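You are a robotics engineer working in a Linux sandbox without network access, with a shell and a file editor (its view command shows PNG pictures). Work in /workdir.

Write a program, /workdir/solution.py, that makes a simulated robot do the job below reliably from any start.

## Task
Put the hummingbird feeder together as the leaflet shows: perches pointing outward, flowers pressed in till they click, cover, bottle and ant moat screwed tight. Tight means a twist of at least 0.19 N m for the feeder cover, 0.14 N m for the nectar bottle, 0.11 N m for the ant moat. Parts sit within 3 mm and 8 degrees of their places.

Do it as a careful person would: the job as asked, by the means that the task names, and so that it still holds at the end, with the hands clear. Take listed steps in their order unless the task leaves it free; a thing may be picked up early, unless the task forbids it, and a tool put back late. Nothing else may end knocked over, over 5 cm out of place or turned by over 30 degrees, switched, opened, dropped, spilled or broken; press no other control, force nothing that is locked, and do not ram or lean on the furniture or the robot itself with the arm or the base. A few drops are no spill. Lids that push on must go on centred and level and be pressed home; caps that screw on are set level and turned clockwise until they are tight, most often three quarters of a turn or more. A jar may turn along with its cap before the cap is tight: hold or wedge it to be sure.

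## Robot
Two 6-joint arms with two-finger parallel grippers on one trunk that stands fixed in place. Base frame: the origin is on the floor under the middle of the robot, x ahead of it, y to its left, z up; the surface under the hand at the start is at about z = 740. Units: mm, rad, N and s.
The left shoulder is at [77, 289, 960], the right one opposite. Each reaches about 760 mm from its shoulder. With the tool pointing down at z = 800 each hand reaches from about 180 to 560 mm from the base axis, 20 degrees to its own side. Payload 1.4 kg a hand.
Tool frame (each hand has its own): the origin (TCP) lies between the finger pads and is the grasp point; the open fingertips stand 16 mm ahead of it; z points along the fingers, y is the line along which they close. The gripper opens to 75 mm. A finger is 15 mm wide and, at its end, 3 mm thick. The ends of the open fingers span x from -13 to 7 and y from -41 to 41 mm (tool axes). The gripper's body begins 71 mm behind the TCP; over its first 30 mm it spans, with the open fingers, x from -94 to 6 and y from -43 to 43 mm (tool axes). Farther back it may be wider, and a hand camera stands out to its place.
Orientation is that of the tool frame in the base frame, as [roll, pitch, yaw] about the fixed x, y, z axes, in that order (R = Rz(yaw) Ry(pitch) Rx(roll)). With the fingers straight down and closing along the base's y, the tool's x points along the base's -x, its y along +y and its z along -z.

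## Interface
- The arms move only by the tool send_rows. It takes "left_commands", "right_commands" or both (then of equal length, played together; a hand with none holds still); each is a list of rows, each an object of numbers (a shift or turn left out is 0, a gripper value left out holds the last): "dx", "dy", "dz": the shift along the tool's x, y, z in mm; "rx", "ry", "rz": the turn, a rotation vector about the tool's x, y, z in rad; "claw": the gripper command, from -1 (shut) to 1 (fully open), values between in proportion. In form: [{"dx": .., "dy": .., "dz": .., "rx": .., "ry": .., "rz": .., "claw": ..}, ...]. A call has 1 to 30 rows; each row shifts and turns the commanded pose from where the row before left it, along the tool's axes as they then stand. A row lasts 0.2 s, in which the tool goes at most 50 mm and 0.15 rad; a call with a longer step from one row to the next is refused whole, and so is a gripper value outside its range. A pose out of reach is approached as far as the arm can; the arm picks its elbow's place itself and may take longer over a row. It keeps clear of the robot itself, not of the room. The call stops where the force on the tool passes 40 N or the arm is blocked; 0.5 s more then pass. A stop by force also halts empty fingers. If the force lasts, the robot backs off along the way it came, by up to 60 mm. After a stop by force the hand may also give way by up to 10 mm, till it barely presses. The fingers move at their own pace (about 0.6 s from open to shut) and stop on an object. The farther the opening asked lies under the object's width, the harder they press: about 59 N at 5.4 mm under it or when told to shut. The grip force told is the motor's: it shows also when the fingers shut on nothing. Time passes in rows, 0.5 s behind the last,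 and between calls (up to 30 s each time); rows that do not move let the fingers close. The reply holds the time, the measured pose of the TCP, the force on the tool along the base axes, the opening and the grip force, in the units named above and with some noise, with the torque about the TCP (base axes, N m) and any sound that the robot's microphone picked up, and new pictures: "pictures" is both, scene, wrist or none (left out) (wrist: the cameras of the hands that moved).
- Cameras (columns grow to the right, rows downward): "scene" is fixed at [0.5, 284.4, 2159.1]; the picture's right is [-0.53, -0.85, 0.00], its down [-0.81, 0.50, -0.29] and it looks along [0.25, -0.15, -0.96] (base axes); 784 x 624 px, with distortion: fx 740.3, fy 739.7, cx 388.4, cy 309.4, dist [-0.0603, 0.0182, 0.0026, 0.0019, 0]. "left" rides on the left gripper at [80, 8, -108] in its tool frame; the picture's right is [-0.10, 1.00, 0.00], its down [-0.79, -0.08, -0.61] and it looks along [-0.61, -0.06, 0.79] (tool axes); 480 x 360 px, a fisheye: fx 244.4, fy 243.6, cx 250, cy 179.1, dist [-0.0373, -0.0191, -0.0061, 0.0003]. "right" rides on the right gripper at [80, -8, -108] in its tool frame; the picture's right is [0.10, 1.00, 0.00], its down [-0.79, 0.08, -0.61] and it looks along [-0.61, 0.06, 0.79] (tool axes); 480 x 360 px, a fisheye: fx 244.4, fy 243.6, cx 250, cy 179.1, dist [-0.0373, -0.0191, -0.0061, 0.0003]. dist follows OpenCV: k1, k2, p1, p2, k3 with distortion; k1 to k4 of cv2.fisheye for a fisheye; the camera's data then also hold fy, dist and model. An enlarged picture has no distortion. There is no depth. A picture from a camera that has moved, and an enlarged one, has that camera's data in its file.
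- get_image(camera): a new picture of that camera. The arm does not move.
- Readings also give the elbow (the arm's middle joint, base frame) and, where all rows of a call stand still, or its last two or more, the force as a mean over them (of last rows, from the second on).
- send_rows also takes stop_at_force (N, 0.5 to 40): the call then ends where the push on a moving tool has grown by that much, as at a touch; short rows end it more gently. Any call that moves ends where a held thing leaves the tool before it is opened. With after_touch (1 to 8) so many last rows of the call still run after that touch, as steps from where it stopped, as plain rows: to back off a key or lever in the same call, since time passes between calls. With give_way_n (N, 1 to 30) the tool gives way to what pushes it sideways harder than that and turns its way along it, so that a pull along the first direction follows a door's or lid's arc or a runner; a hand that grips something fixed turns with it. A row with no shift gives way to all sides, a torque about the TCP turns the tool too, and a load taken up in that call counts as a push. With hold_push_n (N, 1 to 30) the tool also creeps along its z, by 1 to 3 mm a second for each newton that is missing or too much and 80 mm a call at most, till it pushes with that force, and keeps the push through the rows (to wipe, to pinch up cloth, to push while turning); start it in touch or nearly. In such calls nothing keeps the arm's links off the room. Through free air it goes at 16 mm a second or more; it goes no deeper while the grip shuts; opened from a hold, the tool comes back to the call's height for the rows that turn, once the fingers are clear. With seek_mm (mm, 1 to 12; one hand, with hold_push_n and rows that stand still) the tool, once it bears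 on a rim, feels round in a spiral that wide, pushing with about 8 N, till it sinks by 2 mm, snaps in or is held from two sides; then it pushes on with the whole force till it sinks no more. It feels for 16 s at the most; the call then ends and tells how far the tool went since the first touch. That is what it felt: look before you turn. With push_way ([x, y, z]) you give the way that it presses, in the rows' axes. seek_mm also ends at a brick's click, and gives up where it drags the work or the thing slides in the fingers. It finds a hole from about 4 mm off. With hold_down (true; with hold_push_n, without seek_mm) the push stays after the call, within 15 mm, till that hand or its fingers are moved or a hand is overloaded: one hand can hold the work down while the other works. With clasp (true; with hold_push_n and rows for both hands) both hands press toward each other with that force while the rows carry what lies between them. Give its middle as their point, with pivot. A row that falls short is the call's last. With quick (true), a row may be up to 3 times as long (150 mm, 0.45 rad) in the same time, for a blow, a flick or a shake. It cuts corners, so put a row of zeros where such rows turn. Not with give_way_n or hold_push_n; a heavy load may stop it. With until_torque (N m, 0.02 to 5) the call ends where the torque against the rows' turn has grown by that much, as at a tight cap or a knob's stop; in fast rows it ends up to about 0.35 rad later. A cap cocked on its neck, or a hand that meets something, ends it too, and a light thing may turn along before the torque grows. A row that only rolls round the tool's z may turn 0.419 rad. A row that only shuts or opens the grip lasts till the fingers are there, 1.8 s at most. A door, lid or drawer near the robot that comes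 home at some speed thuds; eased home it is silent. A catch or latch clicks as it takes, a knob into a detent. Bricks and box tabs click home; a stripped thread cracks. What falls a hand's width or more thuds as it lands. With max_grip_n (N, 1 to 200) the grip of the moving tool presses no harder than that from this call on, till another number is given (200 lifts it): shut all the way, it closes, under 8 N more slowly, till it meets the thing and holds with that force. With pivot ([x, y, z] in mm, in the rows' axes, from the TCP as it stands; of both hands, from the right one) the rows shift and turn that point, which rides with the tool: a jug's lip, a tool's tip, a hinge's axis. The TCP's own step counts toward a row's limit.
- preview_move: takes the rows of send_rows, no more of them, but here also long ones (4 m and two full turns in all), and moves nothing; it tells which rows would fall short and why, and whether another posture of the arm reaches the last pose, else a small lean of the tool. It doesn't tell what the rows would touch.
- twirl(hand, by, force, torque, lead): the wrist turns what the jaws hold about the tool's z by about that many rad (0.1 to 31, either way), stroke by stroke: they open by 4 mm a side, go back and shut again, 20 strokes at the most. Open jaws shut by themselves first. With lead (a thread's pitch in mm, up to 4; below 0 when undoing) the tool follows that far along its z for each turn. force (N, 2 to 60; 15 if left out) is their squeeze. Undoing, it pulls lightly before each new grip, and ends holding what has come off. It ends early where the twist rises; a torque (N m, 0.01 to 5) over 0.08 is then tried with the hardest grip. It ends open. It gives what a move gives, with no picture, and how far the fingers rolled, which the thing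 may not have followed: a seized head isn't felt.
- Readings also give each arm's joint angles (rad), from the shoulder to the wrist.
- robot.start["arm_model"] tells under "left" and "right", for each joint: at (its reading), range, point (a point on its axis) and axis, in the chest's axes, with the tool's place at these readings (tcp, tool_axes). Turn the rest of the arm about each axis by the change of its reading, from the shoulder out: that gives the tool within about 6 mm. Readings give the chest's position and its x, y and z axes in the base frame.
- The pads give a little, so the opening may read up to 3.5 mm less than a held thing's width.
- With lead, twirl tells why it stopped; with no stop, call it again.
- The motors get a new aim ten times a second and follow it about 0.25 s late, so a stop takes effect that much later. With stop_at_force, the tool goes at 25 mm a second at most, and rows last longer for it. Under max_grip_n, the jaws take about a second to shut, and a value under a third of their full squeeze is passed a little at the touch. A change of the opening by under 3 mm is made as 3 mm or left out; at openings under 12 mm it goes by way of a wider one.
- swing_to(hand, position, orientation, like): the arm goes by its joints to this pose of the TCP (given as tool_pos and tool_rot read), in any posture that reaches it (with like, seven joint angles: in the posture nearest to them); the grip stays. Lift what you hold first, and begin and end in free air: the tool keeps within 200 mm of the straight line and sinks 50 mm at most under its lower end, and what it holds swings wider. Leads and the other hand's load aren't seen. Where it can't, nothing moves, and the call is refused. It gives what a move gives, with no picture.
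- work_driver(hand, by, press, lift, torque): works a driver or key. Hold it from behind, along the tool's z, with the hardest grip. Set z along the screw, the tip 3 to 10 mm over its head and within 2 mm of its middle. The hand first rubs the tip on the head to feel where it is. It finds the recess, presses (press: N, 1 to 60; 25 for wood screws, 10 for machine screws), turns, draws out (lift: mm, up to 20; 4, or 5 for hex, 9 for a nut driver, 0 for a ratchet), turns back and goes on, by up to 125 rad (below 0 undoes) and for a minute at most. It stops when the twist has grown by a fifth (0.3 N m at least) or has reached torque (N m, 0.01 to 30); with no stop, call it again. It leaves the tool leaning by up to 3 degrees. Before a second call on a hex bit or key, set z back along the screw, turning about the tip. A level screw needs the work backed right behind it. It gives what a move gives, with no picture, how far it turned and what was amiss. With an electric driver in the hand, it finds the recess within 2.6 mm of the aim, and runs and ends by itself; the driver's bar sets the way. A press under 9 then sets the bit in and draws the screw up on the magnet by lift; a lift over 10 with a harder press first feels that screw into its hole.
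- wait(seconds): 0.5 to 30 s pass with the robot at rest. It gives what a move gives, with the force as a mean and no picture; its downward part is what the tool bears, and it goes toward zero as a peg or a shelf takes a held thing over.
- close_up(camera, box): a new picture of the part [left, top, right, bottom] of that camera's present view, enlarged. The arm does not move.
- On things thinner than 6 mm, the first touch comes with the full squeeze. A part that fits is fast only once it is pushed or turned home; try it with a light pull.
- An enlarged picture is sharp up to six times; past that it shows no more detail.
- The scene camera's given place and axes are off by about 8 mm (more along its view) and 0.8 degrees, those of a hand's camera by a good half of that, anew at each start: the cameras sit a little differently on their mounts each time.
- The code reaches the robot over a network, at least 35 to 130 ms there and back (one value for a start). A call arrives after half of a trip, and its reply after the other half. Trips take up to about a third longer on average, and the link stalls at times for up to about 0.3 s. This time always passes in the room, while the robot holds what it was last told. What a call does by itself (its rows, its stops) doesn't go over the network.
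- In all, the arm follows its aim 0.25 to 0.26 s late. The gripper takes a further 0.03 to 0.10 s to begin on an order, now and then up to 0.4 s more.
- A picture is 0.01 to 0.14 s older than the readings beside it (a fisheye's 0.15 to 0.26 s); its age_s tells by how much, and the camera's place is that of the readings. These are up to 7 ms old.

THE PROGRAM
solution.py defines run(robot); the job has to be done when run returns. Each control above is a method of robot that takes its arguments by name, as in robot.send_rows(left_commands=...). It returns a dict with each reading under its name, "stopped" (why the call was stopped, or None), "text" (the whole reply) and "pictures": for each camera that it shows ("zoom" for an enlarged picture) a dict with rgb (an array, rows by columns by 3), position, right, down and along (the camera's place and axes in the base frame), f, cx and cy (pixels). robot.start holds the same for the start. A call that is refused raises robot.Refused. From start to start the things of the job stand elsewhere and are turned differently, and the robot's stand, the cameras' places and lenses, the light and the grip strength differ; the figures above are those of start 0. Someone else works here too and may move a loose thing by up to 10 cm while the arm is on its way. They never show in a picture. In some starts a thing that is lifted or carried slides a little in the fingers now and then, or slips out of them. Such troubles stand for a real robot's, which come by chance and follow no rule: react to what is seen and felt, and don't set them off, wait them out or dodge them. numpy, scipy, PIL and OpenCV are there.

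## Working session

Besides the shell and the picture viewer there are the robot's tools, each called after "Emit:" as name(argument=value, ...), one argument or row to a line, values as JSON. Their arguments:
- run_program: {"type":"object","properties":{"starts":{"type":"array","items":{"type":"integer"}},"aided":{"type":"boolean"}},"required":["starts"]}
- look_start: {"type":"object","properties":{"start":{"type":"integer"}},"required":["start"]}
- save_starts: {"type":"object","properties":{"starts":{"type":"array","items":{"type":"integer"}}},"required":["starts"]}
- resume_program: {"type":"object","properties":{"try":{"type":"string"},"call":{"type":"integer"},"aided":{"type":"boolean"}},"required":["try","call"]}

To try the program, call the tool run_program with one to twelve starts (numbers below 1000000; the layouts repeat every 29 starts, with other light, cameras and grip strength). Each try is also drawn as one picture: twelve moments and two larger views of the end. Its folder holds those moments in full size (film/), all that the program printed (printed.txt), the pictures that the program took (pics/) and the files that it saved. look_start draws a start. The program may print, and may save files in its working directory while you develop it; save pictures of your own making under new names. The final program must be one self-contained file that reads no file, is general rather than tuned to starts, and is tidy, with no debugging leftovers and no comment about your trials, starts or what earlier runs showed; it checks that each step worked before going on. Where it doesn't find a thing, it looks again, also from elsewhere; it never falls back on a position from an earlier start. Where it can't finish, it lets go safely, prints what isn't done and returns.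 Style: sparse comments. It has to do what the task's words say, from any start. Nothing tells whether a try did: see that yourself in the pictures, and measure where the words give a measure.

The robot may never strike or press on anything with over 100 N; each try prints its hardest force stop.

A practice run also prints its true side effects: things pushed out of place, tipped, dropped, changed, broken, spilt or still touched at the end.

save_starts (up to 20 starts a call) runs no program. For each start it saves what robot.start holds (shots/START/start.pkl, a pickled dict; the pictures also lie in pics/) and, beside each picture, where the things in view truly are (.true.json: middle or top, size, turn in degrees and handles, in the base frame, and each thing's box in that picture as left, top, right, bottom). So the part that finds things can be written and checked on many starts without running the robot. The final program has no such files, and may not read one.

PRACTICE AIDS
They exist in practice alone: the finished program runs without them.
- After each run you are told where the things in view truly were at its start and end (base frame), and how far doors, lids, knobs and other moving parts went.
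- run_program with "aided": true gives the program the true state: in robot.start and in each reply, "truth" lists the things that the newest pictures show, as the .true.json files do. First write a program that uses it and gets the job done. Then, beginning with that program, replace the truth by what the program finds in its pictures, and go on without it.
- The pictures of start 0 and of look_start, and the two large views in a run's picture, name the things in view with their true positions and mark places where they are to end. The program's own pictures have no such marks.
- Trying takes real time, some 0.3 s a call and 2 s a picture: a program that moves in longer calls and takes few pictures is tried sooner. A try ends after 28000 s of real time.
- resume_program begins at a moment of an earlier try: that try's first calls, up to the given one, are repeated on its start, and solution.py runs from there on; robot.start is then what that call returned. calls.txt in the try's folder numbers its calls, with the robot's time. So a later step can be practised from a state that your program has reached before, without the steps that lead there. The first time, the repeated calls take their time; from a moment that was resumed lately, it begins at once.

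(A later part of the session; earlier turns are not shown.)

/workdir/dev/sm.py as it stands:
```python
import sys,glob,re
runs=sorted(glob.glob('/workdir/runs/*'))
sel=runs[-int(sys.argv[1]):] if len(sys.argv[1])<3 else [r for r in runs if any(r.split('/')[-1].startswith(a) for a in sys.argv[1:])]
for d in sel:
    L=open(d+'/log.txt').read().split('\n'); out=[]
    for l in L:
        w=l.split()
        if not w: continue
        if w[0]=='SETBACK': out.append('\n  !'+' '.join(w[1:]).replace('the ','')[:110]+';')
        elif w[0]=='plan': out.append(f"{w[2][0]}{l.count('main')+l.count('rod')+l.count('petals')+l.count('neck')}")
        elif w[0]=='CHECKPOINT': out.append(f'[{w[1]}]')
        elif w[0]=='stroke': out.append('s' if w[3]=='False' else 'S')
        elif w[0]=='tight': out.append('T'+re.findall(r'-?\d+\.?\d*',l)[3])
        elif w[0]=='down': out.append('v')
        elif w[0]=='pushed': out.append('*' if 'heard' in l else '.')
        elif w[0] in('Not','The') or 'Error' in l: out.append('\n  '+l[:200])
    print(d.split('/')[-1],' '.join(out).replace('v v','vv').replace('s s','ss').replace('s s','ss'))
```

Emit:
run_program(
  starts=[1,2,3,4,5,6],
  aided=true,
)

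```text
start 1: the program ran to its end; ended at 2187 s after 1374 calls; force stops 0; side effects: none; picture: runs/043_start1/film.png
truly, at the start (base frame, mm): feeder basin middle [540.0, -44.0, 754.0], turned -79.0 degrees; perch middle [387.0, 34.0, 746.0], turned -84.0 degrees; perch middle [340.0, 139.0, 746.0], turned -39.0 degrees; perch middle [581.0, 466.0, 746.0], turned 72.0 degrees; perch middle [328.0, -68.0, 746.0], turned 144.0 degrees; perch middle [621.0, 138.0, 746.0], turned 39.0 degrees; feeder cover middle [390.0, -247.0, 756.0], turned -70.0 degrees; feeding flower middle [368.0, 414.0, 750.0], turned -27.0 degrees; feeding flower middle [410.0, 189.0, 762.0], turned -44.0 degrees; feeding flower middle [408.0, -86.0, 750.0], turned -88.0 degrees; feeding flower middle [340.0, 260.0, 750.0], turned -147.0 degrees; feeding flower middle [522.0, -178.0, 750.0], turned 88.0 degrees; nectar bottle middle [694.0, -297.0, 768.0], turned 33.0 degrees; ant moat middle [502.0, -474.0, 762.0], turned -124.0 degrees; drying board middle [450.0, 240.0, 750.0], turned -90.0 degrees; bottle block middle [599.0, -362.0, 755.0], turned -83.0 degrees
truly, at the end (base frame, mm): feeder basin middle [415.0, -81.0, 754.0], turned -136.0 degrees; perch middle [354.0, -20.0, 757.0], turned 135.0 degrees; perch middle [432.0, -175.0, 757.0], turned -80.0 degrees; perch middle [508.0, -99.0, 757.0], turned -7.0 degrees; perch middle [337.0, -126.0, 757.0], turned -152.0 degrees; perch middle [460.0, -4.0, 757.0], turned 63.0 degrees; feeder cover middle [418.0, -85.0, 776.0], turned -155.0 degrees; feeding flower middle [410.0, -128.0, 776.0], turned 7.0 degrees; feeding flower middle [451.0, -55.0, 776.0], turned 14.0 degrees; feeding flower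 middle [375.0, -90.0, 776.0], turned 46.0 degrees; feeding flower middle [457.0, -106.0, 776.0], turned -137.0 degrees; feeding flower middle [400.0, -45.0, 776.0], turned 56.0 degrees; nectar bottle middle [418.0, -85.0, 860.0], turned -127.0 degrees; ant moat middle [418.0, -85.0, 970.0], turned -111.0 degrees; drying board middle [456.0, 244.0, 750.0], turned -89.0 degrees; bottle block middle [599.0, -362.0, 755.0], turned -83.0 degrees
cpu 294 calls 1374 None

start 2: the program ran to its end; ended at 1618 s after 818 calls; force stops 0; side effects: none; picture: runs/043_start2/film.png
truly, at the start (base frame, mm): feeder basin middle [472.0, 32.0, 754.0], turned -151.0 degrees; perch middle [329.0, 561.0, 746.0], turned 121.0 degrees; perch middle [248.0, 433.0, 746.0], turned -118.0 degrees; perch middle [269.0, 97.0, 746.0], turned -57.0 degrees; perch middle [565.0, 274.0, 746.0], turned 23.0 degrees; perch middle [265.0, 196.0, 746.0], turned 51.0 degrees; feeder cover middle [343.0, -212.0, 756.0], turned -105.0 degrees; feeding flower middle [516.0, 442.0, 750.0], turned 45.0 degrees; feeding flower middle [253.0, 367.0, 750.0], turned 100.0 degrees; feeding flower middle [491.0, 506.0, 750.0], turned -52.0 degrees; feeding flower middle [519.0, 183.0, 750.0], turned -19.0 degrees; feeding flower middle [315.0, 244.0, 750.0], turned 2.0 degrees; nectar bottle middle [587.0, -176.0, 768.0], turned 91.0 degrees; ant moat middle [377.0, -377.0, 762.0], turned 106.0 degrees; bottle block middle [509.0, -165.0, 755.0], turned -94.0 degrees; drying board middle [400.0, 340.0, 750.0], turned -90.0 degrees
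truly, at the end (base frame, mm): feeder basin middle [299.0, -102.0, 754.0], turned -62.0 degrees; perch middle [394.0, -113.0, 757.0], turned -9.0 degrees; perch middle [320.0, -189.0, 757.0], turned -81.0 degrees; perch middle [239.0, -36.0, 757.0], turned 137.0 degrees; perch middle [344.0, -18.0, 757.0], turned 65.0 degrees; perch middle [223.0, -142.0, 757.0], turned -152.0 degrees; feeder cover middle [304.0, -99.0, 776.0], turned 90.0 degrees; feeding flower middle [268.0, -74.0, 776.0], turned -96.0 degrees; feeding flower middle [318.0, -141.0, 776.0], turned -140.0 degrees; feeding flower middle [268.0, -125.0, 776.0], turned 144.0 degrees; feeding flower middle [348.0, -99.0, 776.0], turned 67.0 degrees; feeding flower middle [318.0, -58.0, 776.0], turned -149.0 degrees; nectar bottle middle [304.0, -99.0, 860.0], turned -175.0 degrees; ant moat middle [304.0, -99.0, 970.0], turned -101.0 degrees; drying board middle [400.0, 340.0, 750.0], turned -90.0 degrees; bottle block middle [509.0, -165.0, 755.0], turned -94.0 degrees
cpu 248 calls 818 None

start 3: the program ran to its end; ended at 1329 s after 836 calls; force stops 0; side effects: none; picture: runs/043_start3/film.png
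truly, at the start (base frame, mm): feeder basin middle [545.0, 0.0, 754.0], turned -90.0 degrees; perch middle [366.0, 279.0, 746.0], turned -19.0 degrees; perch middle [640.0, 473.0, 746.0], turned 113.0 degrees; perch middle [343.0, 202.0, 746.0], turned 143.0 degrees; perch middle [614.0, 144.0, 746.0], turned 140.0 degrees; perch middle [649.0, 220.0, 746.0], turned 55.0 degrees; feeder cover middle [401.0, -197.0, 756.0], turned -78.0 degrees; feeding flower middle [372.0, 381.0, 750.0], turned -173.0 degrees; feeding flower middle [415.0, 465.0, 750.0], turned 140.0 degrees; feeding flower middle [404.0, -51.0, 750.0], turned 143.0 degrees; feeding flower middle [425.0, 407.0, 752.0], turned 114.0 degrees; feeding flower middle [580.0, 240.0, 750.0], turned 75.0 degrees; nectar bottle middle [566.0, -159.0, 768.0], turned -80.0 degrees; ant moat middle [436.0, -380.0, 762.0], turned -127.0 degrees; bottle block middle [615.0, -256.0, 755.0], turned -92.0 degrees; drying board middle [500.0, 290.0, 750.0], turned -90.0 degrees
truly, at the end (base frame, mm): feeder basin middle [370.0, 40.0, 754.0], turned 169.0 degrees; perch middle [459.0, 46.0, 757.0], turned 7.0 degrees; perch middle [408.0, -47.0, 757.0], turned -65.0 degrees; perch middle [290.0, 79.0, 757.0], turned 151.0 degrees; perch middle [386.0, 124.0, 757.0], turned 79.0 degrees; perch middle [303.0, -27.0, 757.0], turned -137.0 degrees; feeder cover middle [369.0, 35.0, 776.0], turned 89.0 degrees; feeding flower middle [334.0, 62.0, 776.0], turned 122.0 degrees; feeding flower middle [384.0, 77.0, 776.0], turned -53.0 degrees; feeding flower middle [333.0, 10.0, 776.0], turned 52.0 degrees; feeding flower middle [382.0, -7.0, 776.0], turned -74.0 degrees; feeding flower middle [576.0, 243.0, 750.0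], turned 84.0 degrees; nectar bottle middle [566.0, -159.0, 768.0], turned -80.0 degrees; ant moat middle [436.0, -380.0, 762.0], turned -127.0 degrees; drying board middle [501.0, 290.0, 750.0], turned -91.0 degrees
cpu 208 calls 836 None

start 4: the program ran to its end; ended at 1485 s after 825 calls; force stops 0; side effects: none; picture: runs/043_start4/film.png
truly, at the start (base frame, mm): feeder basin middle [441.0, -101.0, 754.0], turned -87.0 degrees; perch middle [363.0, 290.0, 746.0], turned -103.0 degrees; perch middle [670.0, 199.0, 746.0], turned -81.0 degrees; perch middle [421.0, 33.0, 746.0], turned -109.0 degrees; perch middle [401.0, 155.0, 746.0], turned -28.0 degrees; perch middle [676.0, 137.0, 746.0], turned 71.0 degrees; feeder cover middle [682.0, -535.0, 756.0], turned 34.0 degrees; feeding flower middle [425.0, 231.0, 752.0], turned 49.0 degrees; feeding flower middle [610.0, 283.0, 750.0], turned -70.0 degrees; feeding flower middle [559.0, 394.0, 750.0], turned 72.0 degrees; feeding flower middle [335.0, 138.0, 750.0], turned 174.0 degrees; feeding flower middle [581.0, 138.0, 750.0], turned -9.0 degrees; nectar bottle middle [633.0, -253.0, 768.0], turned 171.0 degrees; ant moat middle [417.0, -413.0, 762.0], turned -39.0 degrees; drying board middle [500.0, 240.0, 750.0], turned -90.0 degrees; bottle block middle [623.0, -341.0, 755.0], turned -89.0 degrees
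truly, at the end (base frame, mm): feeder basin middle [408.0, -129.0, 754.0], turned 82.0 degrees; perch middle [322.0, -170.0, 757.0], turned -152.0 degrees; perch middle [418.0, -217.0, 757.0], turned -80.0 degrees; perch middle [443.0, -46.0, 757.0], turned 64.0 degrees; perch middle [338.0, -64.0, 757.0], turned 136.0 degrees; perch middle [493.0, -141.0, 757.0], turned -8.0 degrees; feeder cover middle [403.0, -128.0, 776.0], turned 6.0 degrees; feeding flower middle [425.0, -90.0, 776.0], turned 56.0 degrees; feeding flower middle [362.0, -146.0, 776.0], turned -149.0 degrees; feeding flower middle [446.0, -137.0, 776.0], turned 20.0 degrees; feeding flower middle [373.0, -95.0, 776.0], turned -60.0 degrees; feeding flower middle [407.0, -172.0, 776.0], turned 104.0 degrees; nectar bottle middle [529.0, -543.0, 768.0], turned -110.0 degrees; ant moat middle [417.0, -413.0, 762.0], turned -39.0 degrees; drying board middle [500.0, 240.0, 750.0], turned -90.0 degrees; bottle block middle [623.0, -341.0, 755.0], turned -89.0 degrees
cpu 187 calls 825 None

start 5: the program ran to its end; ended at 3566 s after 2272 calls; force stops 1, the hardest at 50 N; side effects: none; picture: runs/043_start5/film.png
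truly, at the start (base frame, mm): feeder basin middle [535.0, 122.0, 754.0], turned -174.0 degrees; perch middle [296.0, 228.0, 746.0], turned 149.0 degrees; perch middle [668.0, 218.0, 746.0], turned 94.0 degrees; perch middle [345.0, 126.0, 746.0], turned -68.0 degrees; perch middle [333.0, 556.0, 746.0], turned -79.0 degrees; perch middle [339.0, 35.0, 746.0], turned -37.0 degrees; feeder cover middle [389.0, -180.0, 756.0], turned 178.0 degrees; feeding flower middle [311.0, 485.0, 750.0], turned -35.0 degrees; feeding flower middle [560.0, 422.0, 750.0], turned 118.0 degrees; feeding flower middle [326.0, 328.0, 750.0], turned 169.0 degrees; feeding flower middle [426.0, 586.0, 750.0], turned 169.0 degrees; feeding flower middle [531.0, 356.0, 750.0], turned 135.0 degrees; nectar bottle middle [594.0, -28.0, 768.0], turned -130.0 degrees; ant moat middle [436.0, -25.0, 762.0], turned -55.0 degrees; bottle block middle [569.0, -124.0, 755.0], turned -79.0 degrees; drying board middle [450.0, 390.0, 750.0], turned -90.0 degrees
truly, at the end (base frame, mm): feeder basin middle [339.0, 95.0, 754.0], turned -30.0 degrees; perch middle [296.0, 21.0, 757.0], turned -120.0 degrees; perch middle [425.0, 136.0, 757.0], turned 20.0 degrees; perch middle [403.0, 34.0, 757.0], turned -43.0 degrees; perch middle [331.0, 191.0, 757.0], turned 98.0 degrees; perch middle [252.0, 119.0, 757.0], turned 167.0 degrees; feeder cover middle [341.0, 100.0, 776.0], turned 10.0 degrees; feeding flower middle [385.0, 94.0, 777.0], turned 35.0 degrees; feeding flower middle [310.0, 131.0, 776.0], turned -132.0 degrees; feeding flower middle [361.0, 140.0, 776.0], turned -129.0 degrees; feeding flower middle [303.0, 80.0, 776.0], turned -24.0 degrees; feeding flower middle [349.0, 57.0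, 776.0], turned 25.0 degrees; nectar bottle middle [341.0, 100.0, 860.0], turned -98.0 degrees; ant moat middle [341.0, 100.0, 970.0], turned -138.0 degrees; drying board middle [449.0, 390.0, 750.0], turned -90.0 degrees
cpu 460 calls 2272 None

start 6: the program ran to its end; ended at 3816 s after 1680 calls; force stops 0; side effects: none; picture: runs/043_start6/film.png
truly, at the start (base frame, mm): feeder basin middle [302.0, -43.0, 754.0], turned -8.0 degrees; perch middle [308.0, 98.0, 746.0], turned -61.0 degrees; perch middle [262.0, 300.0, 746.0], turned -160.0 degrees; perch middle [251.0, 388.0, 746.0], turned -177.0 degrees; perch middle [301.0, 527.0, 746.0], turned -7.0 degrees; perch middle [524.0, 29.0, 746.0], turned -12.0 degrees; feeder cover middle [307.0, -236.0, 756.0], turned 87.0 degrees; feeding flower middle [484.0, 202.0, 750.0], turned 99.0 degrees; feeding flower middle [427.0, 532.0, 750.0], turned 101.0 degrees; feeding flower middle [489.0, 323.0, 750.0], turned 146.0 degrees; feeding flower middle [577.0, 58.0, 750.0], turned 87.0 degrees; feeding flower middle [544.0, 243.0, 750.0], turned 107.0 degrees; nectar bottle middle [375.0, -412.0, 768.0], turned -140.0 degrees; ant moat middle [548.0, -53.0, 762.0], turned 131.0 degrees; bottle block middle [500.0, -200.0, 755.0], turned -90.0 degrees; drying board middle [400.0, 340.0, 750.0], turned -90.0 degrees
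truly, at the end (base frame, mm): feeder basin middle [307.0, -55.0, 754.0], turned -138.0 degrees; perch middle [320.0, -150.0, 757.0], turned -84.0 degrees; perch middle [227.0, -96.0, 757.0], turned -157.0 degrees; perch middle [400.0, -79.0, 757.0], turned -12.0 degrees; perch middle [356.0, 19.0, 757.0], turned 60.0 degrees; perch middle [250.0, 9.0, 757.0], turned 131.0 degrees; feeder cover middle [311.0, -59.0, 776.0], turned -74.0 degrees; feeding flower middle [286.0, -23.0, 776.0], turned -164.0 degrees; feeding flower middle [309.0, -103.0, 776.0], turned -177.0 degrees; feeding flower middle [268.0, -71.0, 776.0], turned -120.0 degrees; feeding flower middle [352.0, -75.0, 776.0], turned 44.0 degrees; feeding flower middle [338.0, -25.0, 776.0], turned 48.0 degrees; nectar bottle middle [310.0, -60.0, 862.0], turned 152.0 degrees; ant moat middle [548.0, -53.0, 762.0], turned 131.0 degrees; drying board middle [400.0, 340.0, 750.0], turned -90.0 degrees; bottle block middle [500.0, -200.0, 755.0], turned -90.0 degrees
cpu 468 calls 1680 None
```

```bash
cd /workdir/dev; python sm.py 6; OMP_NUM_THREADS=1 python ev.py 043_start1 043_start2 043_start3 043_start4 043_start5 043_start6
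```

```text
043_start1 [47] p1 p1 p1 p1 f1 f1 b1 b1 c1 c1 vv s S s T20.57 [186] p1 p1 vv vv . [248] p1 p1 vv vv vv vv 
  !397 perch did not go in; p1 vv . [421] p2 p2 
  !439 perch is not where it was; p1 p1 vv . [477] p2 p2 p1 p1 vv v . [543] s p1 p1 v 
  !585 left hand met something; p1 v 
  !606 left hand met something; p1 vv vv vv vv 
  !727 perch did not go in; p1 vv vv v . [786] f1 f1 vv * [818] f1 f1 vv * [853] f1 f1 vv * [887] f1 f1 vv * [920] f1 f1 vv * [950] b1 b2 b2 b1 b1 vv vv vv vv 
  !1108 bottle did not go in; b1 vv ssss S 
  !1189 right arm wasstopped: out of reach; S s T11.22 [1215] m1 m1 vv ssssssss S s T163.2 [1368] 
  The feeder is put together.
043_start2 [49] c1 c1 b1 b1 c1 c1 vv s S s T20.83 [144] p1 p1 vv . [165] p1 p1 vv . [192] p2 p2 p1 p1 vv . [236] s p2 p2 p1 p1 vv . [293] s p1 p1 vv . [337] f1 f1 vv * [361] f1 f1 vv * [392] f1 f1 vv * [423] f1 f1 vv * [456] f1 f1 vv * [486] b2 b2 b1 b1 
  !524 feeder does not show; b1 
  !539 feeder does not show; b1 
  !553 feeder does not show; b1 
  !570 feeder does not show; b2 b1 b1 vv ssss S s T11.07 [688] m1 m1 vv ssssss S s T162.98 [811] 
  The feeder is put together.
043_start3 [56] f1 f1 b1 b1 c1 c1 vv s S s T20.61 [166] p1 p1 vv . [191] p1 p1 vv . [220] p1 p1 vv vv v . [301] p2 p2 p1 p1 vv vv vv . [408] p1 p1 p1 p1 vv . [452] f1 f1 vv * [484] f1 
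  !499 grip on flower failed; f1 f1 vv v * [545] f1 
  !552 left arm wasstopped: out of reach; f1 f1 vv * [585] f1 
  !587 flower is not where it was; f3 f3 f1 
  !705 left arm wasstopped: out of reach; f2 f1 f1 vv * [746] 
  Not finished: a flower was not found. Not fitted: flower, bottle, moat
043_start4 [49] b1 b1 c1 c1 vv s S s T20.47 [131] p1 p1 vv . [162] p2 p2 p1 p1 vv . [208] p1 p1 p1 p1 vv . [258] p1 p1 vv . [287] p1 p1 p1 p1 vv vv v . [378] f1 f1 vv v * [426] f2 f2 f2 f1 f2 f1 f2 f1 f2 f1 f2 f1 
  !492 flower could not be taken right way round; f1 f3 f3 f1 f1 vv * [544] f1 f1 vv v * [601] f1 f1 vv * [634] f2 f1 f1 vv * [667] b1 b1 
  !687 feeder does not show; b1 
  !708 feeder does not show; b1 
  !724 feeder does not show; b1 
  !743 feeder does not show; b1 
  !757 feeder does not show; b1 
  !776 feeder does not show; b1 
  !792 feeder does not show; b1 
  !813 feeder does not show; b1 
  Not finished: the feeder does not show. Not fitted: bottle, moat
043_start5 [55] c1 c1 b1 b1 c1 c1 vv s S s T20.53 [167] p1 p1 vv . [202] p1 p1 vv vv vv vv 
  !335 perch did not go in; p1 vv vv vv vv 
  !447 perch did not go in; p1 vv vv vv vv 
  !577 perch did not go in; p2 p1 p1 vv . [616] p2 p2 p1 p1 vv . [670] s p1 p1 p1 p1 vv vv vv vv . [829] s p1 p1 vv vv vv vv 
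  !1000 perch did not go in; p1 vv vv vv 
  !1106 basin is not where it was; p2 p1 p1 vv vv vv vv 
  !1248 perch did not go in; p1 vv vv vv vv 
  !1368 perch did not go in; p1 vv vv vv vv 
  !1495 perch did not go in; p1 vv vv vv vv 
  !1623 perch did not go in; p2 p1 p1 vv . [1665] f1 f1 vv * [1697] f1 
  !1710 grip on flower failed; f1 f2 f1 f1 vv * [1769] f1 f1 vv v . [1828] f2 f2 f1 f1 vv v * [1887] f2 f2 f2 f1 f2 f1 
  !1927 right arm wasstopped: stopped in row 12 (right hand): force on tool passed its limit at 50 N (readings a; f2 f1 f1 vv * [1967] b1 b1 vv ssss S s T10.85 [2072] m1 
  !2089 moat is not where it was; m1 m1 m1 m1 vv sssssss S s T161.95 [2257] 
  The feeder is put together.
043_start6 [49] p1 p1 c1 c1 vv s S s T20.57 [126] p1 p1 vv . [151] p2 p2 p1 p1 vv . [190] p2 p2 p1 p1 vv . [234] p2 p2 p1 p2 p1 p1 vv . [293] s p1 p1 vv . [330] f1 f1 vv * [359] f1 f1 vv * [390] f1 f1 vv * [421] f1 f1 vv * [449] f1 f1 vv * [474] b1 b1 vv ss S sssss S ssss S sss S sssss S 
  !789 bottle does not get tight; sssssssss S ss S sssssssssss 
  !1081 bottle does not get tight; sssss S ssssssssssssssssss 
  !1374 bottle does not get tight; sssssssssssss S sssssss 
  !1637 grip on bottle failed; 
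  !1647 grip on bottle failed; 
  !1656 grip on bottle failed; 
  !1665 grip on bottle failed; 
  !1674 grip on bottle failed; 
  Not finished: the grip on the bottle failed. Not fitted: bottle, moat
043_start1
  111:basin [540,-44,754]>[538,-44,771] d17 hand80
  113:basin [538,-44,771]>[370,-58,778] d169 hand72
  115:basin [370,-58,778]>[368,-52,759] d20 hand71
  551:perch [337,-141,757]>[294,-113,757] d51 hand94 +3
  971:bottle [401,-337,768]>[428,-342,767] d27 hand19
  1182:flower [435,-80,776]>[436,-97,776] d17 hand131 +6
  1199:flower [437,-96,776]>[435,-114,776] d18 hand130 +8
  1211:flower [435,-114,776]>[423,-130,776] d20 hand131 +8
  1364:flower [424,-129,776]>[410,-129,776] d14 hand194 +9
043_start2
  74:basin [472,32,754]>[471,32,772] d18 hand81
  76:basin [471,32,772]>[290,-65,771] d205 hand81
  245:perch [370,-108,757]>[341,-156,757] d56 hand98 +2
  304:perch [276,4,757]>[224,-14,757] d55 hand93 +3
  496:bottle [590,-176,768]>[588,-177,785] d17 hand74
  498:bottle [588,-177,785]>[521,-347,788] d183 hand74
  500:bottle [521,-347,788]>[517,-344,774] d15 hand79
  648:perch [336,-15,757]>[345,-25,757] d13 hand169 +1
  684:flower [246,-106,776]>[252,-94,776] d13 hand127 +8
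  807:flower [254,-86,776]>[268,-75,776] d18 hand195 +8
043_start3
  90:basin [545,0,754]>[541,2,769] d16 hand80
  92:basin [541,2,769]>[373,51,777] d175 hand75
  94:basin [373,51,777]>[371,48,759] d18 hand73
043_start4
  57:basin [442,-101,754]>[442,-101,771] d17 hand78
  59:basin [442,-101,771]>[395,-120,774] d51 hand74
  62:basin [395,-120,775]>[399,-119,760] d16 hand74
043_start5
  85:basin [535,122,754]>[532,123,772] d18 hand81
  87:basin [532,123,772]>[341,-127,776] d315 hand81
  90:basin [341,-127,776]>[339,-131,760] d17 hand83
  679:perch [426,-86,757]>[440,-139,757] d55 hand100 +2
  840:perch [286,-83,757]>[283,-198,757] d115 hand93
  2068:flower [444,-150,777]>[460,-171,777] d26 hand126 +9
  2080:flower [461,-172,777]>[418,-29,777] d149 hand125 +12
  2081:flower [418,-29,777]>[377,115,777] d150 hand125 +12
  2112:moat [297,283,769]>[336,269,769] d41 hand13
  2253:flower [381,115,777]>[384,96,777] d19 hand191 +9
043_start6
  301:perch [377,1,757]>[387,-58,757] d60 hand94 +3
```

```bash
cd /workdir/dev; cat seg; cat tn.py; cat tr.py; cat truth.py | head -40; ./seg 043_start5 202 340 150 | grep -v look | head -80
```

```text
#!/bin/bash
# seg run a b : log lines between call numbers
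./lg $1 ${4:-150} | awk -v a=$2 -v b=$3 '{if($2 ~ /^[0-9]+$/) n=$2} n>=a && n<=b' | grep -v '^Setback'
# truth of the thing nearest to a place, per call, beside the calls
import sys,numpy as np
from rec import *
run,a,b,x,y=sys.argv[1],*map(int,sys.argv[2:6]); L=load(folder(run)+'/rec.pkl'); name=sys.argv[6] if len(sys.argv)>6 else ''
try: off=int(open(folder(run)+'/offset').read())
except Exception: off=0
for n in range(a,b+1):
    k,kw,r=L[n-off]; T=[t for t in r.get('truth') or [] if name in t['name']]
    t=min(T,key=lambda t:np.hypot(t['centre'][0]-x,t['centre'][1]-y)) if T else None
    s='left' if 'left_commands' in kw else 'right'
    print(n,k[:5],(t['centre'],t['yaw'],t['tilt']) if t else None,(r[s+'_tool_pos'],r[s+'_wrist_force'],r[s+'_gripper_width']) if k=='send_rows' else '')
import sys,glob,numpy as np
from rec import load,folder
def truths(run):
    d=folder(run); L=load(d+'/rec.pkl')
    try: off=int(open(d+'/offset').read())
    except Exception: off=0
    return [(i+off,r['truth']) for i,(n,k,r) in enumerate(L) if r.get('truth')]
if __name__=='__main__':
    run,name,a,b=sys.argv[1],sys.argv[2],int(sys.argv[3]),int(sys.argv[4]); last=None
    for n,T in truths(run):
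        if a<=n<=b:
            s=[{k:v for k,v in t.items() if k not in('box','name','size','camera')} for t in T if name in t['name']] if len(sys.argv)>5 else [(*t['centre'],t['yaw'],t['tilt']) for t in T if name in t['name']]
            if s!=last: print(n,s)
            last=s
import json,glob,numpy as np
NAMES={'feeder basin':'basin','perch':'perch','feeder cover':'cover','feeding flower':'flower','nectar bottle':'bottle','ant moat':'moat','drying board':'board','bottle block':'block'}
def truth(s):
    T={}
    for k in {s%29,s%29+29,s%29+58}:
        for f in glob.glob(f'/workdir/shots/{k}/pics/*.true.json'):
            for t in json.load(open(f))['things']:
                if t['name'] in NAMES: T[(NAMES[t['name']],*np.round(np.array(t['centre'])/8))]=(NAMES[t['name']],np.array(t['centre']),t['yaw'],t['tilt'])
    return list(T.values())
def compare(room,s):
    from lib import tilt
    T=truth(s); out=[]
    for t in room.things:
        if not t.known: out.append(t.shape.name+' MISSING'); continue
        c=[q for q in T if q[0]==t.shape.name]
        if not c: continue
        q=min(c,key=lambda q:np.linalg.norm(q[1]-t.middle())); d=t.middle()-q[1]
        out.append('%s(%.0f,%.0f,%.0f|%.0f/%d)'%(t.shape.name[:2],*d,tilt(t.pose()),q[3]))
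    return ' '.join(out)
if __name__=='__main__':
    import sys,ck
    for r in sys.argv[1:]:
        for d in sorted(glob.glob(f'/workdir/runs/{r}*')):
            p=sorted(glob.glob(d+'/ck_*.pkl'),key=lambda p:int(p.split('_')[-1][:-4]))[0]
            print(d.split('/')[-1],compare(ck.restore(None,p).room,int(d.split('start')[-1])))
 check perch True [-0.24 -0.07 0.17 0.08 0.11 0.13]
CHECKPOINT 202 None
 plan 202 perch [('right', 'main', 37, 10, ([ 318., -214., 775.]))]
 aimed 208 [ 0.29 0.12 0.61 -0.25 0.22 -0.14]
 gripped 209 perch 14.8 15.3 0.1 [-2.4, -3.6, 1.9]
 plan 211 perch [('right', 'main', 36, 9, ([ 319., -214., 775.]))]
 over 215 [-0.89 0.25 18.34 -0.29 -0.7 -0.26]
 over 217 [ 1.17 0.3 1.46 0.15 0.22 -1.65]
 over 219 [ 1.81 -0.24 -0.34 -0.1 0.38 -0.6 ]
 over 221 [ 0.57 -0.48 0.41 -0.43 0.23 -0.12]
 over 223 [-0.5 -1.12 -1.29 -0.14 0.11 -0.15]
 over 225 [-0.02 -0.87 -1.1 -0.27 0.1 0.03]
 over 227 [-0.26 -0.53 -0.67 0.08 0.38 0.15]
 down 228 28.3 24.4 [-2.7, -1.1, 23.3] 
 misjudged 231 [-0.47 -0.32 0.22] [-0.69 -0.05 -0.72]
 over 234 [ 0.29 -0.47 4.81 0.58 0.42 0.09]
 over 236 [ 0.86 1.56 3.06 -0.08 0.01 -0.35]
 over 238 [ 0.13 -0.95 -0.24 -0.11 0.14 0.07]
 over 240 [-0.56 -0.31 0.89 -0.18 0.19 -0.23]
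 over 242 [-0.12 0.05 -0.75 -0. 0.32 -0.19]
 down 243 28.0 24.4 [-1.3, -0.5, 23.1] 
 misjudged 246 [ 0.28 -0.1 0.13] [-0.69 -0.06 -0.72]
 over 249 [ 0.76 -0.64 5.69 0.16 0.04 -0.01]
 over 251 [-1.42 0.09 2.4 -0.03 -0.04 0.12]
 over 253 [ 0.61 1.27 -0.24 -0.01 0.01 0.01]
 over 255 [ 0.19 -1.18 0.35 -0.29 -0.24 -0.18]
 over 257 [-0.14 1.3 0.13 0.02 0.15 -0.13]
 over 259 [-0.61 -0.27 -0.84 -0.04 0.15 0.06]
 down 260 28.2 24.4 [-2.7, -0.9, 20.2] 
 misjudged 263 [ 0.18 -0.43 0.59] [-0.69 -0.06 -0.72]
 over 266 [-1.57 -0.86 5.11 0.3 -0.07 0.43]
 over 268 [ 0.54 0.48 1.73 0.01 -0.05 -0.26]
 over 270 [ 0.97 0.87 1.77 0.02 0.34 -0.33]
 over 272 [-0.87 -1.89 -0.55 -0.01 -0.07 0.13]
 over 274 [ 0.83 1.73 0.34 0.03 0.01 -0.16]
 over 276 [ 0.5 0.27 0.67 -0.13 0.03 -0.08]
 down 277 28.2 24.4 [-2.2, 0.8, 25.8] 
 misjudged 280 [1.85 0.14 0.76] [-0.69 -0.06 -0.72]
 over 283 [ 2.48 -0.84 6.39 0.17 0.09 0.02]
 over 285 [-0.53 0.87 2.06 0.08 0.28 -0.13]
 over 287 [ 0.36 -0.96 0.07 -0.31 -0.06 -0.09]
 over 289 [ 0.42 -1.25 -1.12 -0.29 -0.12 -0.1 ]
 over 291 [0.48 0. 0.18 0.07 0.09 0.11]
 down 292 27.9 24.4 [-2.3, -1.7, 26.6] 
 misjudged 295 [0.17 1.21 0.39] [-0.69 -0.06 -0.72]
 over 298 [-0.49 3.04 4.87 0.58 0.03 0.3 ]
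 over 300 [-0.31 -2.22 2.48 -0.38 0.03 -0.55]
 over 302 [0.3 1.61 0.34 0.09 0.41 0.07]
 over 304 [-0.2 -0.08 0.37 -0.41 0.11 0.05]
 down 305 27.7 24.4 [-3.3, -0.8, 24.4] 
 misjudged 308 [ 0.91 -1.74 0.2 ] [-0.69 -0.07 -0.72]
 over 311 [-1.28 -1.29 5.84 0.14 0.35 0.18]
 over 313 [ 1.72 -2.81 1.98 -0.57 -0.33 -0.06]
 over 315 [-1.23 0.86 0.79 0.37 0.12 0.08]
 over 317 [-0.16 0.65 0.24 0.14 0.06 0.01]
 down 318 27.8 24.4 [-2.7, -1.1, 24.1] 
 misjudged 321 [1.39 1.88 0.31] [-0.68 -0.06 -0.73]
 over 324 [ 2.78 2.92 5.73 0.27 -0.04 0.02]
 over 326 [-0.05 0.53 2.31 -0.03 0.15 -0.27]
 over 328 [ 0.91 -0.46 -0.06 -0.31 -0.08 -0.06]
 over 330 [-0.06 -0.57 0.5 -0.04 0.03 0.02]
 down 331 29.4 24.4 [-1.7, -0.4, 28.3] 
 misjudged 334 [-1.08 -0.24 5. ] [-0.69 -0.06 -0.73]
SETBACK 335 the perch did not go in
 plan 336 perch [('right', 'main', 10, 8, ([ 319., -209., 776.]))]
 over 339 [-0.13 -1.14 17.13 -0.28 0.74 0.41]
```

```bash
cd /workdir/dev; cat src/b_shapes.py; cat src/d_estimate.py
```

```text
# ------------------------------------------------------------------ shapes

def lathe(profile, sides=32, centre=(0, 0)):
    angle = np.arange(sides) * 2 * np.pi / sides
    ring = np.c_[np.cos(angle), np.sin(angle)] * 2 / (1 + np.cos(np.pi / sides))
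    return np.vstack([np.c_[centre + radius * ring, np.full(sides, z)] for radius, z in profile])


def box(xs, ys, zs):
    return np.array(list(itertools.product(xs, ys, zs)), float)


def rod(start, end, radius, sides=12):
    along = np.subtract(end, start)
    axes = np.linalg.svd(along[None])[2][::-1].T
    axes[:, 2] = unit(along)
    return moved(frame(axes, start), lathe([(radius, 0), (radius, norm(along))], sides))


def fivefold(points):
    return [moved(turn(Z, angle), points) for angle in FIFTHS]


class Convex:
    def __init__(self, corners, colour=None):
        self.corners, self.colour = corners, colour
        self.low, self.high = corners.min(0), corners.max(0)
        self.centre, self.radius = (self.low + self.high) / 2, norm(self.high - self.low) / 2
        hull = ConvexHull(corners)
        self.faces, self.planes = corners[hull.simplices], np.unique(hull.equations.round(4), axis=0)

    def entry(self, eye, rays):
        """How many of their lengths the rays run before they enter."""
        slope = rays @ self.planes[:, :3].T
        run = -(self.planes[:, :3] @ eye + self.planes[:, 3]) / np.where(slope == 0, 1e-12, slope)
        near, far = np.where(slope < 0, run, -np.inf).max(1), np.where(slope < 0, np.inf, run).min(1)
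        return np.where((0 < near) & (near < far), near, np.inf)

    def distance(self, points, limit):
        inside = (points > self.low - limit) & (points < self.high + limit)
        near = points[inside[:, 0] & inside[:, 1] & inside[:, 2]]
        return (near @ self.planes[:, :3].T + self.planes[:, 3]).max(1).min(initial=limit)

    def surface(self, spacing):
        points = [self.corners]
        for face in self.faces:
            count = int(norm(face - np.roll(face, 1, 0)).max() / spacing * 1.5) + 1
            a, b = np.nonzero(np.tri(count + 1))
            points.append(np.c_[count - a, a - b, b] @ face / count)
        points = np.vstack(points)
        return points[np.unique((points / spacing).round(), axis=0, return_index=True)[1]]


class Shape:
    """Convex pieces, with the dark holes and red rings drawn on them."""

    def __init__(self, name, colour, pieces, holes=(), rings=(), pale=(), folds=1, spacing=3.0):
        self.name, self.colour, self.holes, self.rings = name, colour, list(holes), rings
        self.symmetries = turn(Z, np.arange(folds) * 360 / folds)
        self.pieces = [Convex(p, colour) for p in pieces] + [Convex(p, 'pale') for p in pale]
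        self.corners = np.vstack([piece.corners for piece in self.pieces])
        self.centre = (self.corners.min(0) + self.corners.max(0)) / 2
        self.radius = norm(self.corners - self.centre).max()
        self.hull = self.corners[ConvexHull(self.corners).vertices]
        self.spacing = spacing

    def surface(self):
        return np.vstack([piece.surface(self.spacing) for piece in self.pieces])

    def carrying(self, parts):
        """A copy that includes other shapes, given with their poses on this one and whether their turn is known."""
        whole = copy.copy(self)
        whole.pieces = self.pieces + [Convex(moved(pose, piece.corners), piece.colour)
                                      for shape, pose, _ in parts for piece in shape.pieces]
        whole.holes = self.holes + [moved(pose, hole) for shape, pose, sure in parts if sure for hole in shape.holes]
        return whole

    def nearest(self, pose, other):
        """Of the poses that look just like pose, the one most like other."""
        alike = pose @ self.symmetries
        return alike[(alike[:, :3, :3] * other[:3, :3]).sum((1, 2)).argmax()]

    def resting(self, pose, place, floor=TABLE):
        """The shape, turned as pose, with its middle over place and its foot on the floor."""
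        corners = self.corners @ pose[:3, :3].T
        middle = pose[:2, :3] @ self.centre
        return frame(pose[:3, :3], (*(place[:2] - middle), floor - corners[:, 2].min()))


LUG_RADIUS, LUG_TOP = 74.3, 15.25
PORT_RADIUS, COVER_FACE, SOCKET_TOP = 43.5, 11.9, 29.2
PEG, STEM = 11.73, 8.2
MOAT_RING = [(7.75 * np.cos(a), 0, 56 + 7.75 * np.sin(a)) for a in np.arange(13) * np.pi / 6]

BASIN = Shape('basin', 'red',
              [lathe([(58.55, 0), (58.55, 27.4)], 48)] + fivefold(box((54, 87), (-9.75, 9.75), (0, LUG_TOP))),
              fivefold(box((LUG_RADIUS - 4.1, LUG_RADIUS + 4.1), (-5.06, 5.06), [LUG_TOP])), folds=5, spacing=4)
COVER = Shape('cover', 'red',
              [lathe([(64.2, 0), (64.2, 9.9), (62.2, COVER_FACE)], 48), lathe([(16.9, COVER_FACE), (16.9, SOCKET_TOP)])],
              fivefold(lathe([(4.1, COVER_FACE)], 16, (PORT_RADIUS, 0))) + [lathe([(13.3, SOCKET_TOP)], 24)],
              folds=5, spacing=4)
PERCH = Shape('perch', 'green',
              [box((-6.63, 11.78), (-7.65, 7.65), (0, 13.3)), box((-3.57, 3.57), (-4.59, 4.59), (-PEG, 0)),
               rod((11.78, 0, 7.75), (35.95, 0, 7.75), 2.68), rod((35.95, -17.4, 7.75), (35.95, 17.4, 7.75), 2.68)], spacing=2)
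FLOWER = Shape('flower', 'yellow',
               [lathe([(6.82, 0), (6.82, 11.3), (5.55, 12.6)], 20), lathe([(3, -STEM), (3.6, 0.6 - STEM), (3.6, 0)], 16)]
               + fivefold(lathe([(6.3, 0), (6.3, 2.4)], 20, (7.68, 0))), [lathe([(1.55, 12.6)], 12)], folds=5, spacing=2)
BOTTLE = Shape('bottle', 'red', [lathe([(2.65, 162.6), (2.65, 172.3), (1.9, 173.4)], 12), lathe([(11.8, 158), (11.8, 162.6)], 20)],
               rings=[(27.75, 67.2), (27.75, 95.4), (27.75, 123.4)], folds=72, spacing=5,
               pale=[lathe([(13, 0), (13, 23.8)]), lathe([(13, 23.8), (23.9, 30.7), (27, 38.6), (27.7, 48.3), (27.7, 146.2),
                                                          (23.8, 154.3), (11, 157.9)])])
MOAT = Shape('moat', 'red',
             [lathe([(13.8, 0), (13.8, 12)]), lathe([(20.8, 12), (22.1, 14.7), (22.1, 34.8)]), rod((0, 0, 34.8), (0, 0, 48.3), 2.2)]
             + [rod(a, b, 1.72, 6) for a, b in zip(MOAT_RING, MOAT_RING[1:])], folds=2)
BOARD = Shape('board', 'wood', [box((-134, 134), (-64.4, 64.4), (1, 19.3))], folds=2, spacing=5)
BLOCK = Shape('block', 'wood', [box((-49.3, 49.3), (-44.3, 44.3), (2, 29.5))], [lathe([(13.4, 29.5)], 24)], folds=2, spacing=5)

# Sections through a finger: z, front x, back x, outer y, inner y.
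FINGER = ((16, 4.9, -6.8, 2.5, 0), (15, 5.9, -7.8, 2.7, 0), (-10, 5.4, -27.7, 7.5, 0.5), (-28, 6.3, -45.7, 14.2, 2.1),
          (-42, 6.1, -68, 20.5, 2), (-50, 7, -92, 24, 0), (-64, 7, -92, 24, 0))
MOUNT = {'left': frame(cv2.Rodrigues(np.array([-0.4955, -0.5472, 1.6019]))[0], (79.8, 8, -108.1)),
         'right': frame(cv2.Rodrigues(np.array([-0.5334, -0.4834, 1.4164]))[0], (79.8, -8, -108.8))}


def fingers(opening, spans=((0, 3), (2, 4), (3, 5), (4, 7)), fullness=0.5):
    return [np.array([(x, side * (opening / 2 + y), z) for z, front, back, outer, inner in FINGER[first:last]
                      for x, y in ((front, inner), (back, inner), (front, outer),
                                   (front - 3 + fullness * (back - front), outer))])
            for side in (1, -1) for first, last in spans]


def pad_depth(points):
    """How far points in the tool's frame lie inside the outline of the finger pads."""
    x, z = points[:, 0], points[:, 2]
    return np.minimum(np.minimum(16 - z, 5.7 - x), 0.78 * x - 0.62 * z + 15.4)


def gripper(opening):
    return gripper_shape(round(opening))


@functools.cache
def gripper_shape(opening):
    body = [box((-97, 12), (-46, 46), (-100, -59)), lathe([(38, -175), (38, -100)], 10, (-44, 0)),
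            box((68, 100), (-22, 22), (-132, -101)), box((0, 75), (-14, 14), (-140, -108))]
    return Shape('gripper', 'black', fingers(opening) + body, spacing=20)
# -------------------------------------------------------------- estimation

def variance(*spreads):
    return np.diag(np.square(spreads, dtype=float))


class Estimate:
    """One Kalman filter over the errors of both arms and the poses of all things."""

    def __init__(self):
        self.nodes, self.cov = [], np.zeros((0, 0))

    def enrol(self, node, spread):
        self.nodes.append(node)
        self.cov = np.pad(self.cov, (0, len(spread)))
        node.slot = slice(len(self.cov) - len(spread), len(self.cov))
        self.loosen(node, spread)

    def loosen(self, node, spread, keep=1.0):
        self.cov[node.slot] *= keep
        self.cov[:, node.slot] *= keep
        self.cov[node.slot, node.slot] += spread

    def expect(self, base, node):
        """Pose of a node in a base's frame, how it depends on the state, and its covariance."""
        pose = node.pose()
        slope = adjoint(inverse(pose)) @ (node.slope() - base.slope())
        return inverse(base.pose()) @ pose, slope, slope @ self.cov @ slope.T

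    def update(self, slope, info, evidence):
        reach = self.cov @ slope.T
        gain = reach @ np.linalg.inv(np.eye(6) + info @ slope @ reach)
        self.cov -= gain @ info @ reach.T
        self.cov = (self.cov + self.cov.T) / 2
        step = gain @ evidence
        for node in self.nodes:
            node.correct(step[node.slot])

    def ground(self, thing, height, spread):
        """Tells that a thing's lowest point lies at about this height."""
        foot = thing.corners()[thing.corners()[:, 2].argmin()]
        info = np.diag([0, 0, spread ** -2, 0, 0, 0])
        self.update(adjoint(shift(*-foot)) @ thing.slope(), info, info[2] * (height - foot[2]))

    def weigh(self, camera, thing, match):
        """What a match says beyond the expected pose, and how surprising that is."""
        expected, slope, spread = self.expect(camera, thing)
        sight = (0.003 if thing.shape.radius > 50 else 0.01) * (1 if camera.arm else 4) * inverse(match.pose)[:3, 3]
        floor = variance(0.1, 0.1, 0.1, 0.15, 0.15, 0.15)
        floor[:3, :3] += np.outer(sight, sight)
        soften = np.linalg.inv(np.eye(6) + match.info @ floor)
        info = soften @ match.info
        evidence = soften @ (match.info @ untwist(inverse(expected) @ match.pose) - match.pull)
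        surprise = evidence @ np.linalg.solve(info + info @ spread @ info + 1e-4 * np.eye(6), evidence)
        return (slope, info, evidence), surprise


class Node:
    """A frame that hangs on a parent, or on the room."""

    def __init__(self, estimate, parent, local, spread):
        self.estimate, self.parent, self.local = estimate, parent, local
        estimate.enrol(self, spread)

    def pose(self):
        return self.parent.pose() @ self.local if self.parent else self.local

    def slope(self):
        slope = self.parent.slope() if self.parent else np.zeros((6, len(self.estimate.cov)))
        slope[:, self.slot] += adjoint(self.pose()) @ self.freedom()
        return slope

    def freedom(self):
        return np.eye(6)

    def correct(self, step):
        self.local = self.local @ twist(step)

    def hang(self, parent, pose, spread):
        self.parent, self.local = parent, inverse(parent.pose()) @ pose if parent else pose
        self.estimate.loosen(self, spread, keep=0.0)


class Joints(Node):
    """The arm's chain: each joint has an offset and sags under gravity, but the first trails by its play instead."""

    def __init__(self, estimate, parent):
        super().__init__(estimate, parent, np.eye(4), variance(1, 1, 1, 2.5, 2.5, 2.5, 0.05, 0.03, 0.15, 0.2, 0.25, 0.1))
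        self.errors = np.array([0, 0, 0, 0, 0, 0, 0.15, 0.04, 0.08, 0.45, 0.14, 0.0])
        self.read, self.trail = np.zeros(6), 0.0

    def loads(self, read):
        return np.r_[self.trail, weight_torques(read)[1:]]

    def error(self, read):
        return self.errors[:6] + self.errors[6:] * self.loads(read)

    def swing(self, angles):
        for step in np.diff(angles):
            self.trail = np.clip(self.trail - step / 0.35, -1, 1)

    def note(self, read):
        self.read, self.torques = read, self.loads(read)
        self.correct(0)

    def correct(self, step):
        self.errors += step
        self.frames = links(self.read + self.errors[:6] + self.errors[6:] * self.torques)
        self.local = self.frames[-1]

    def freedom(self):
        back = inverse(self.local)
        axes = np.array([adjoint(back @ link)[:, 3 + axis] for link, (axis, _) in zip(self.frames, JOINTS)]).T
        return np.c_[axes, axes * self.torques]


class Camera(Node):
    def __init__(self, estimate, name, data, parent, local, spread):
        super().__init__(estimate, parent, local, spread)
        self.name, self.lens, self.balance, self.arm = name, Lens(data), white_balance(data['rgb']), None


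class Thing(Node):
    def __init__(self, estimate, shape):
        super().__init__(estimate, None, np.eye(4), np.eye(6))
        self.shape, self.known, self.fitted, self.failures = shape, False, False, 0

    def middle(self):
        return moved(self.pose(), self.shape.centre)

    def corners(self):
        return moved(self.pose(), self.shape.corners)
```

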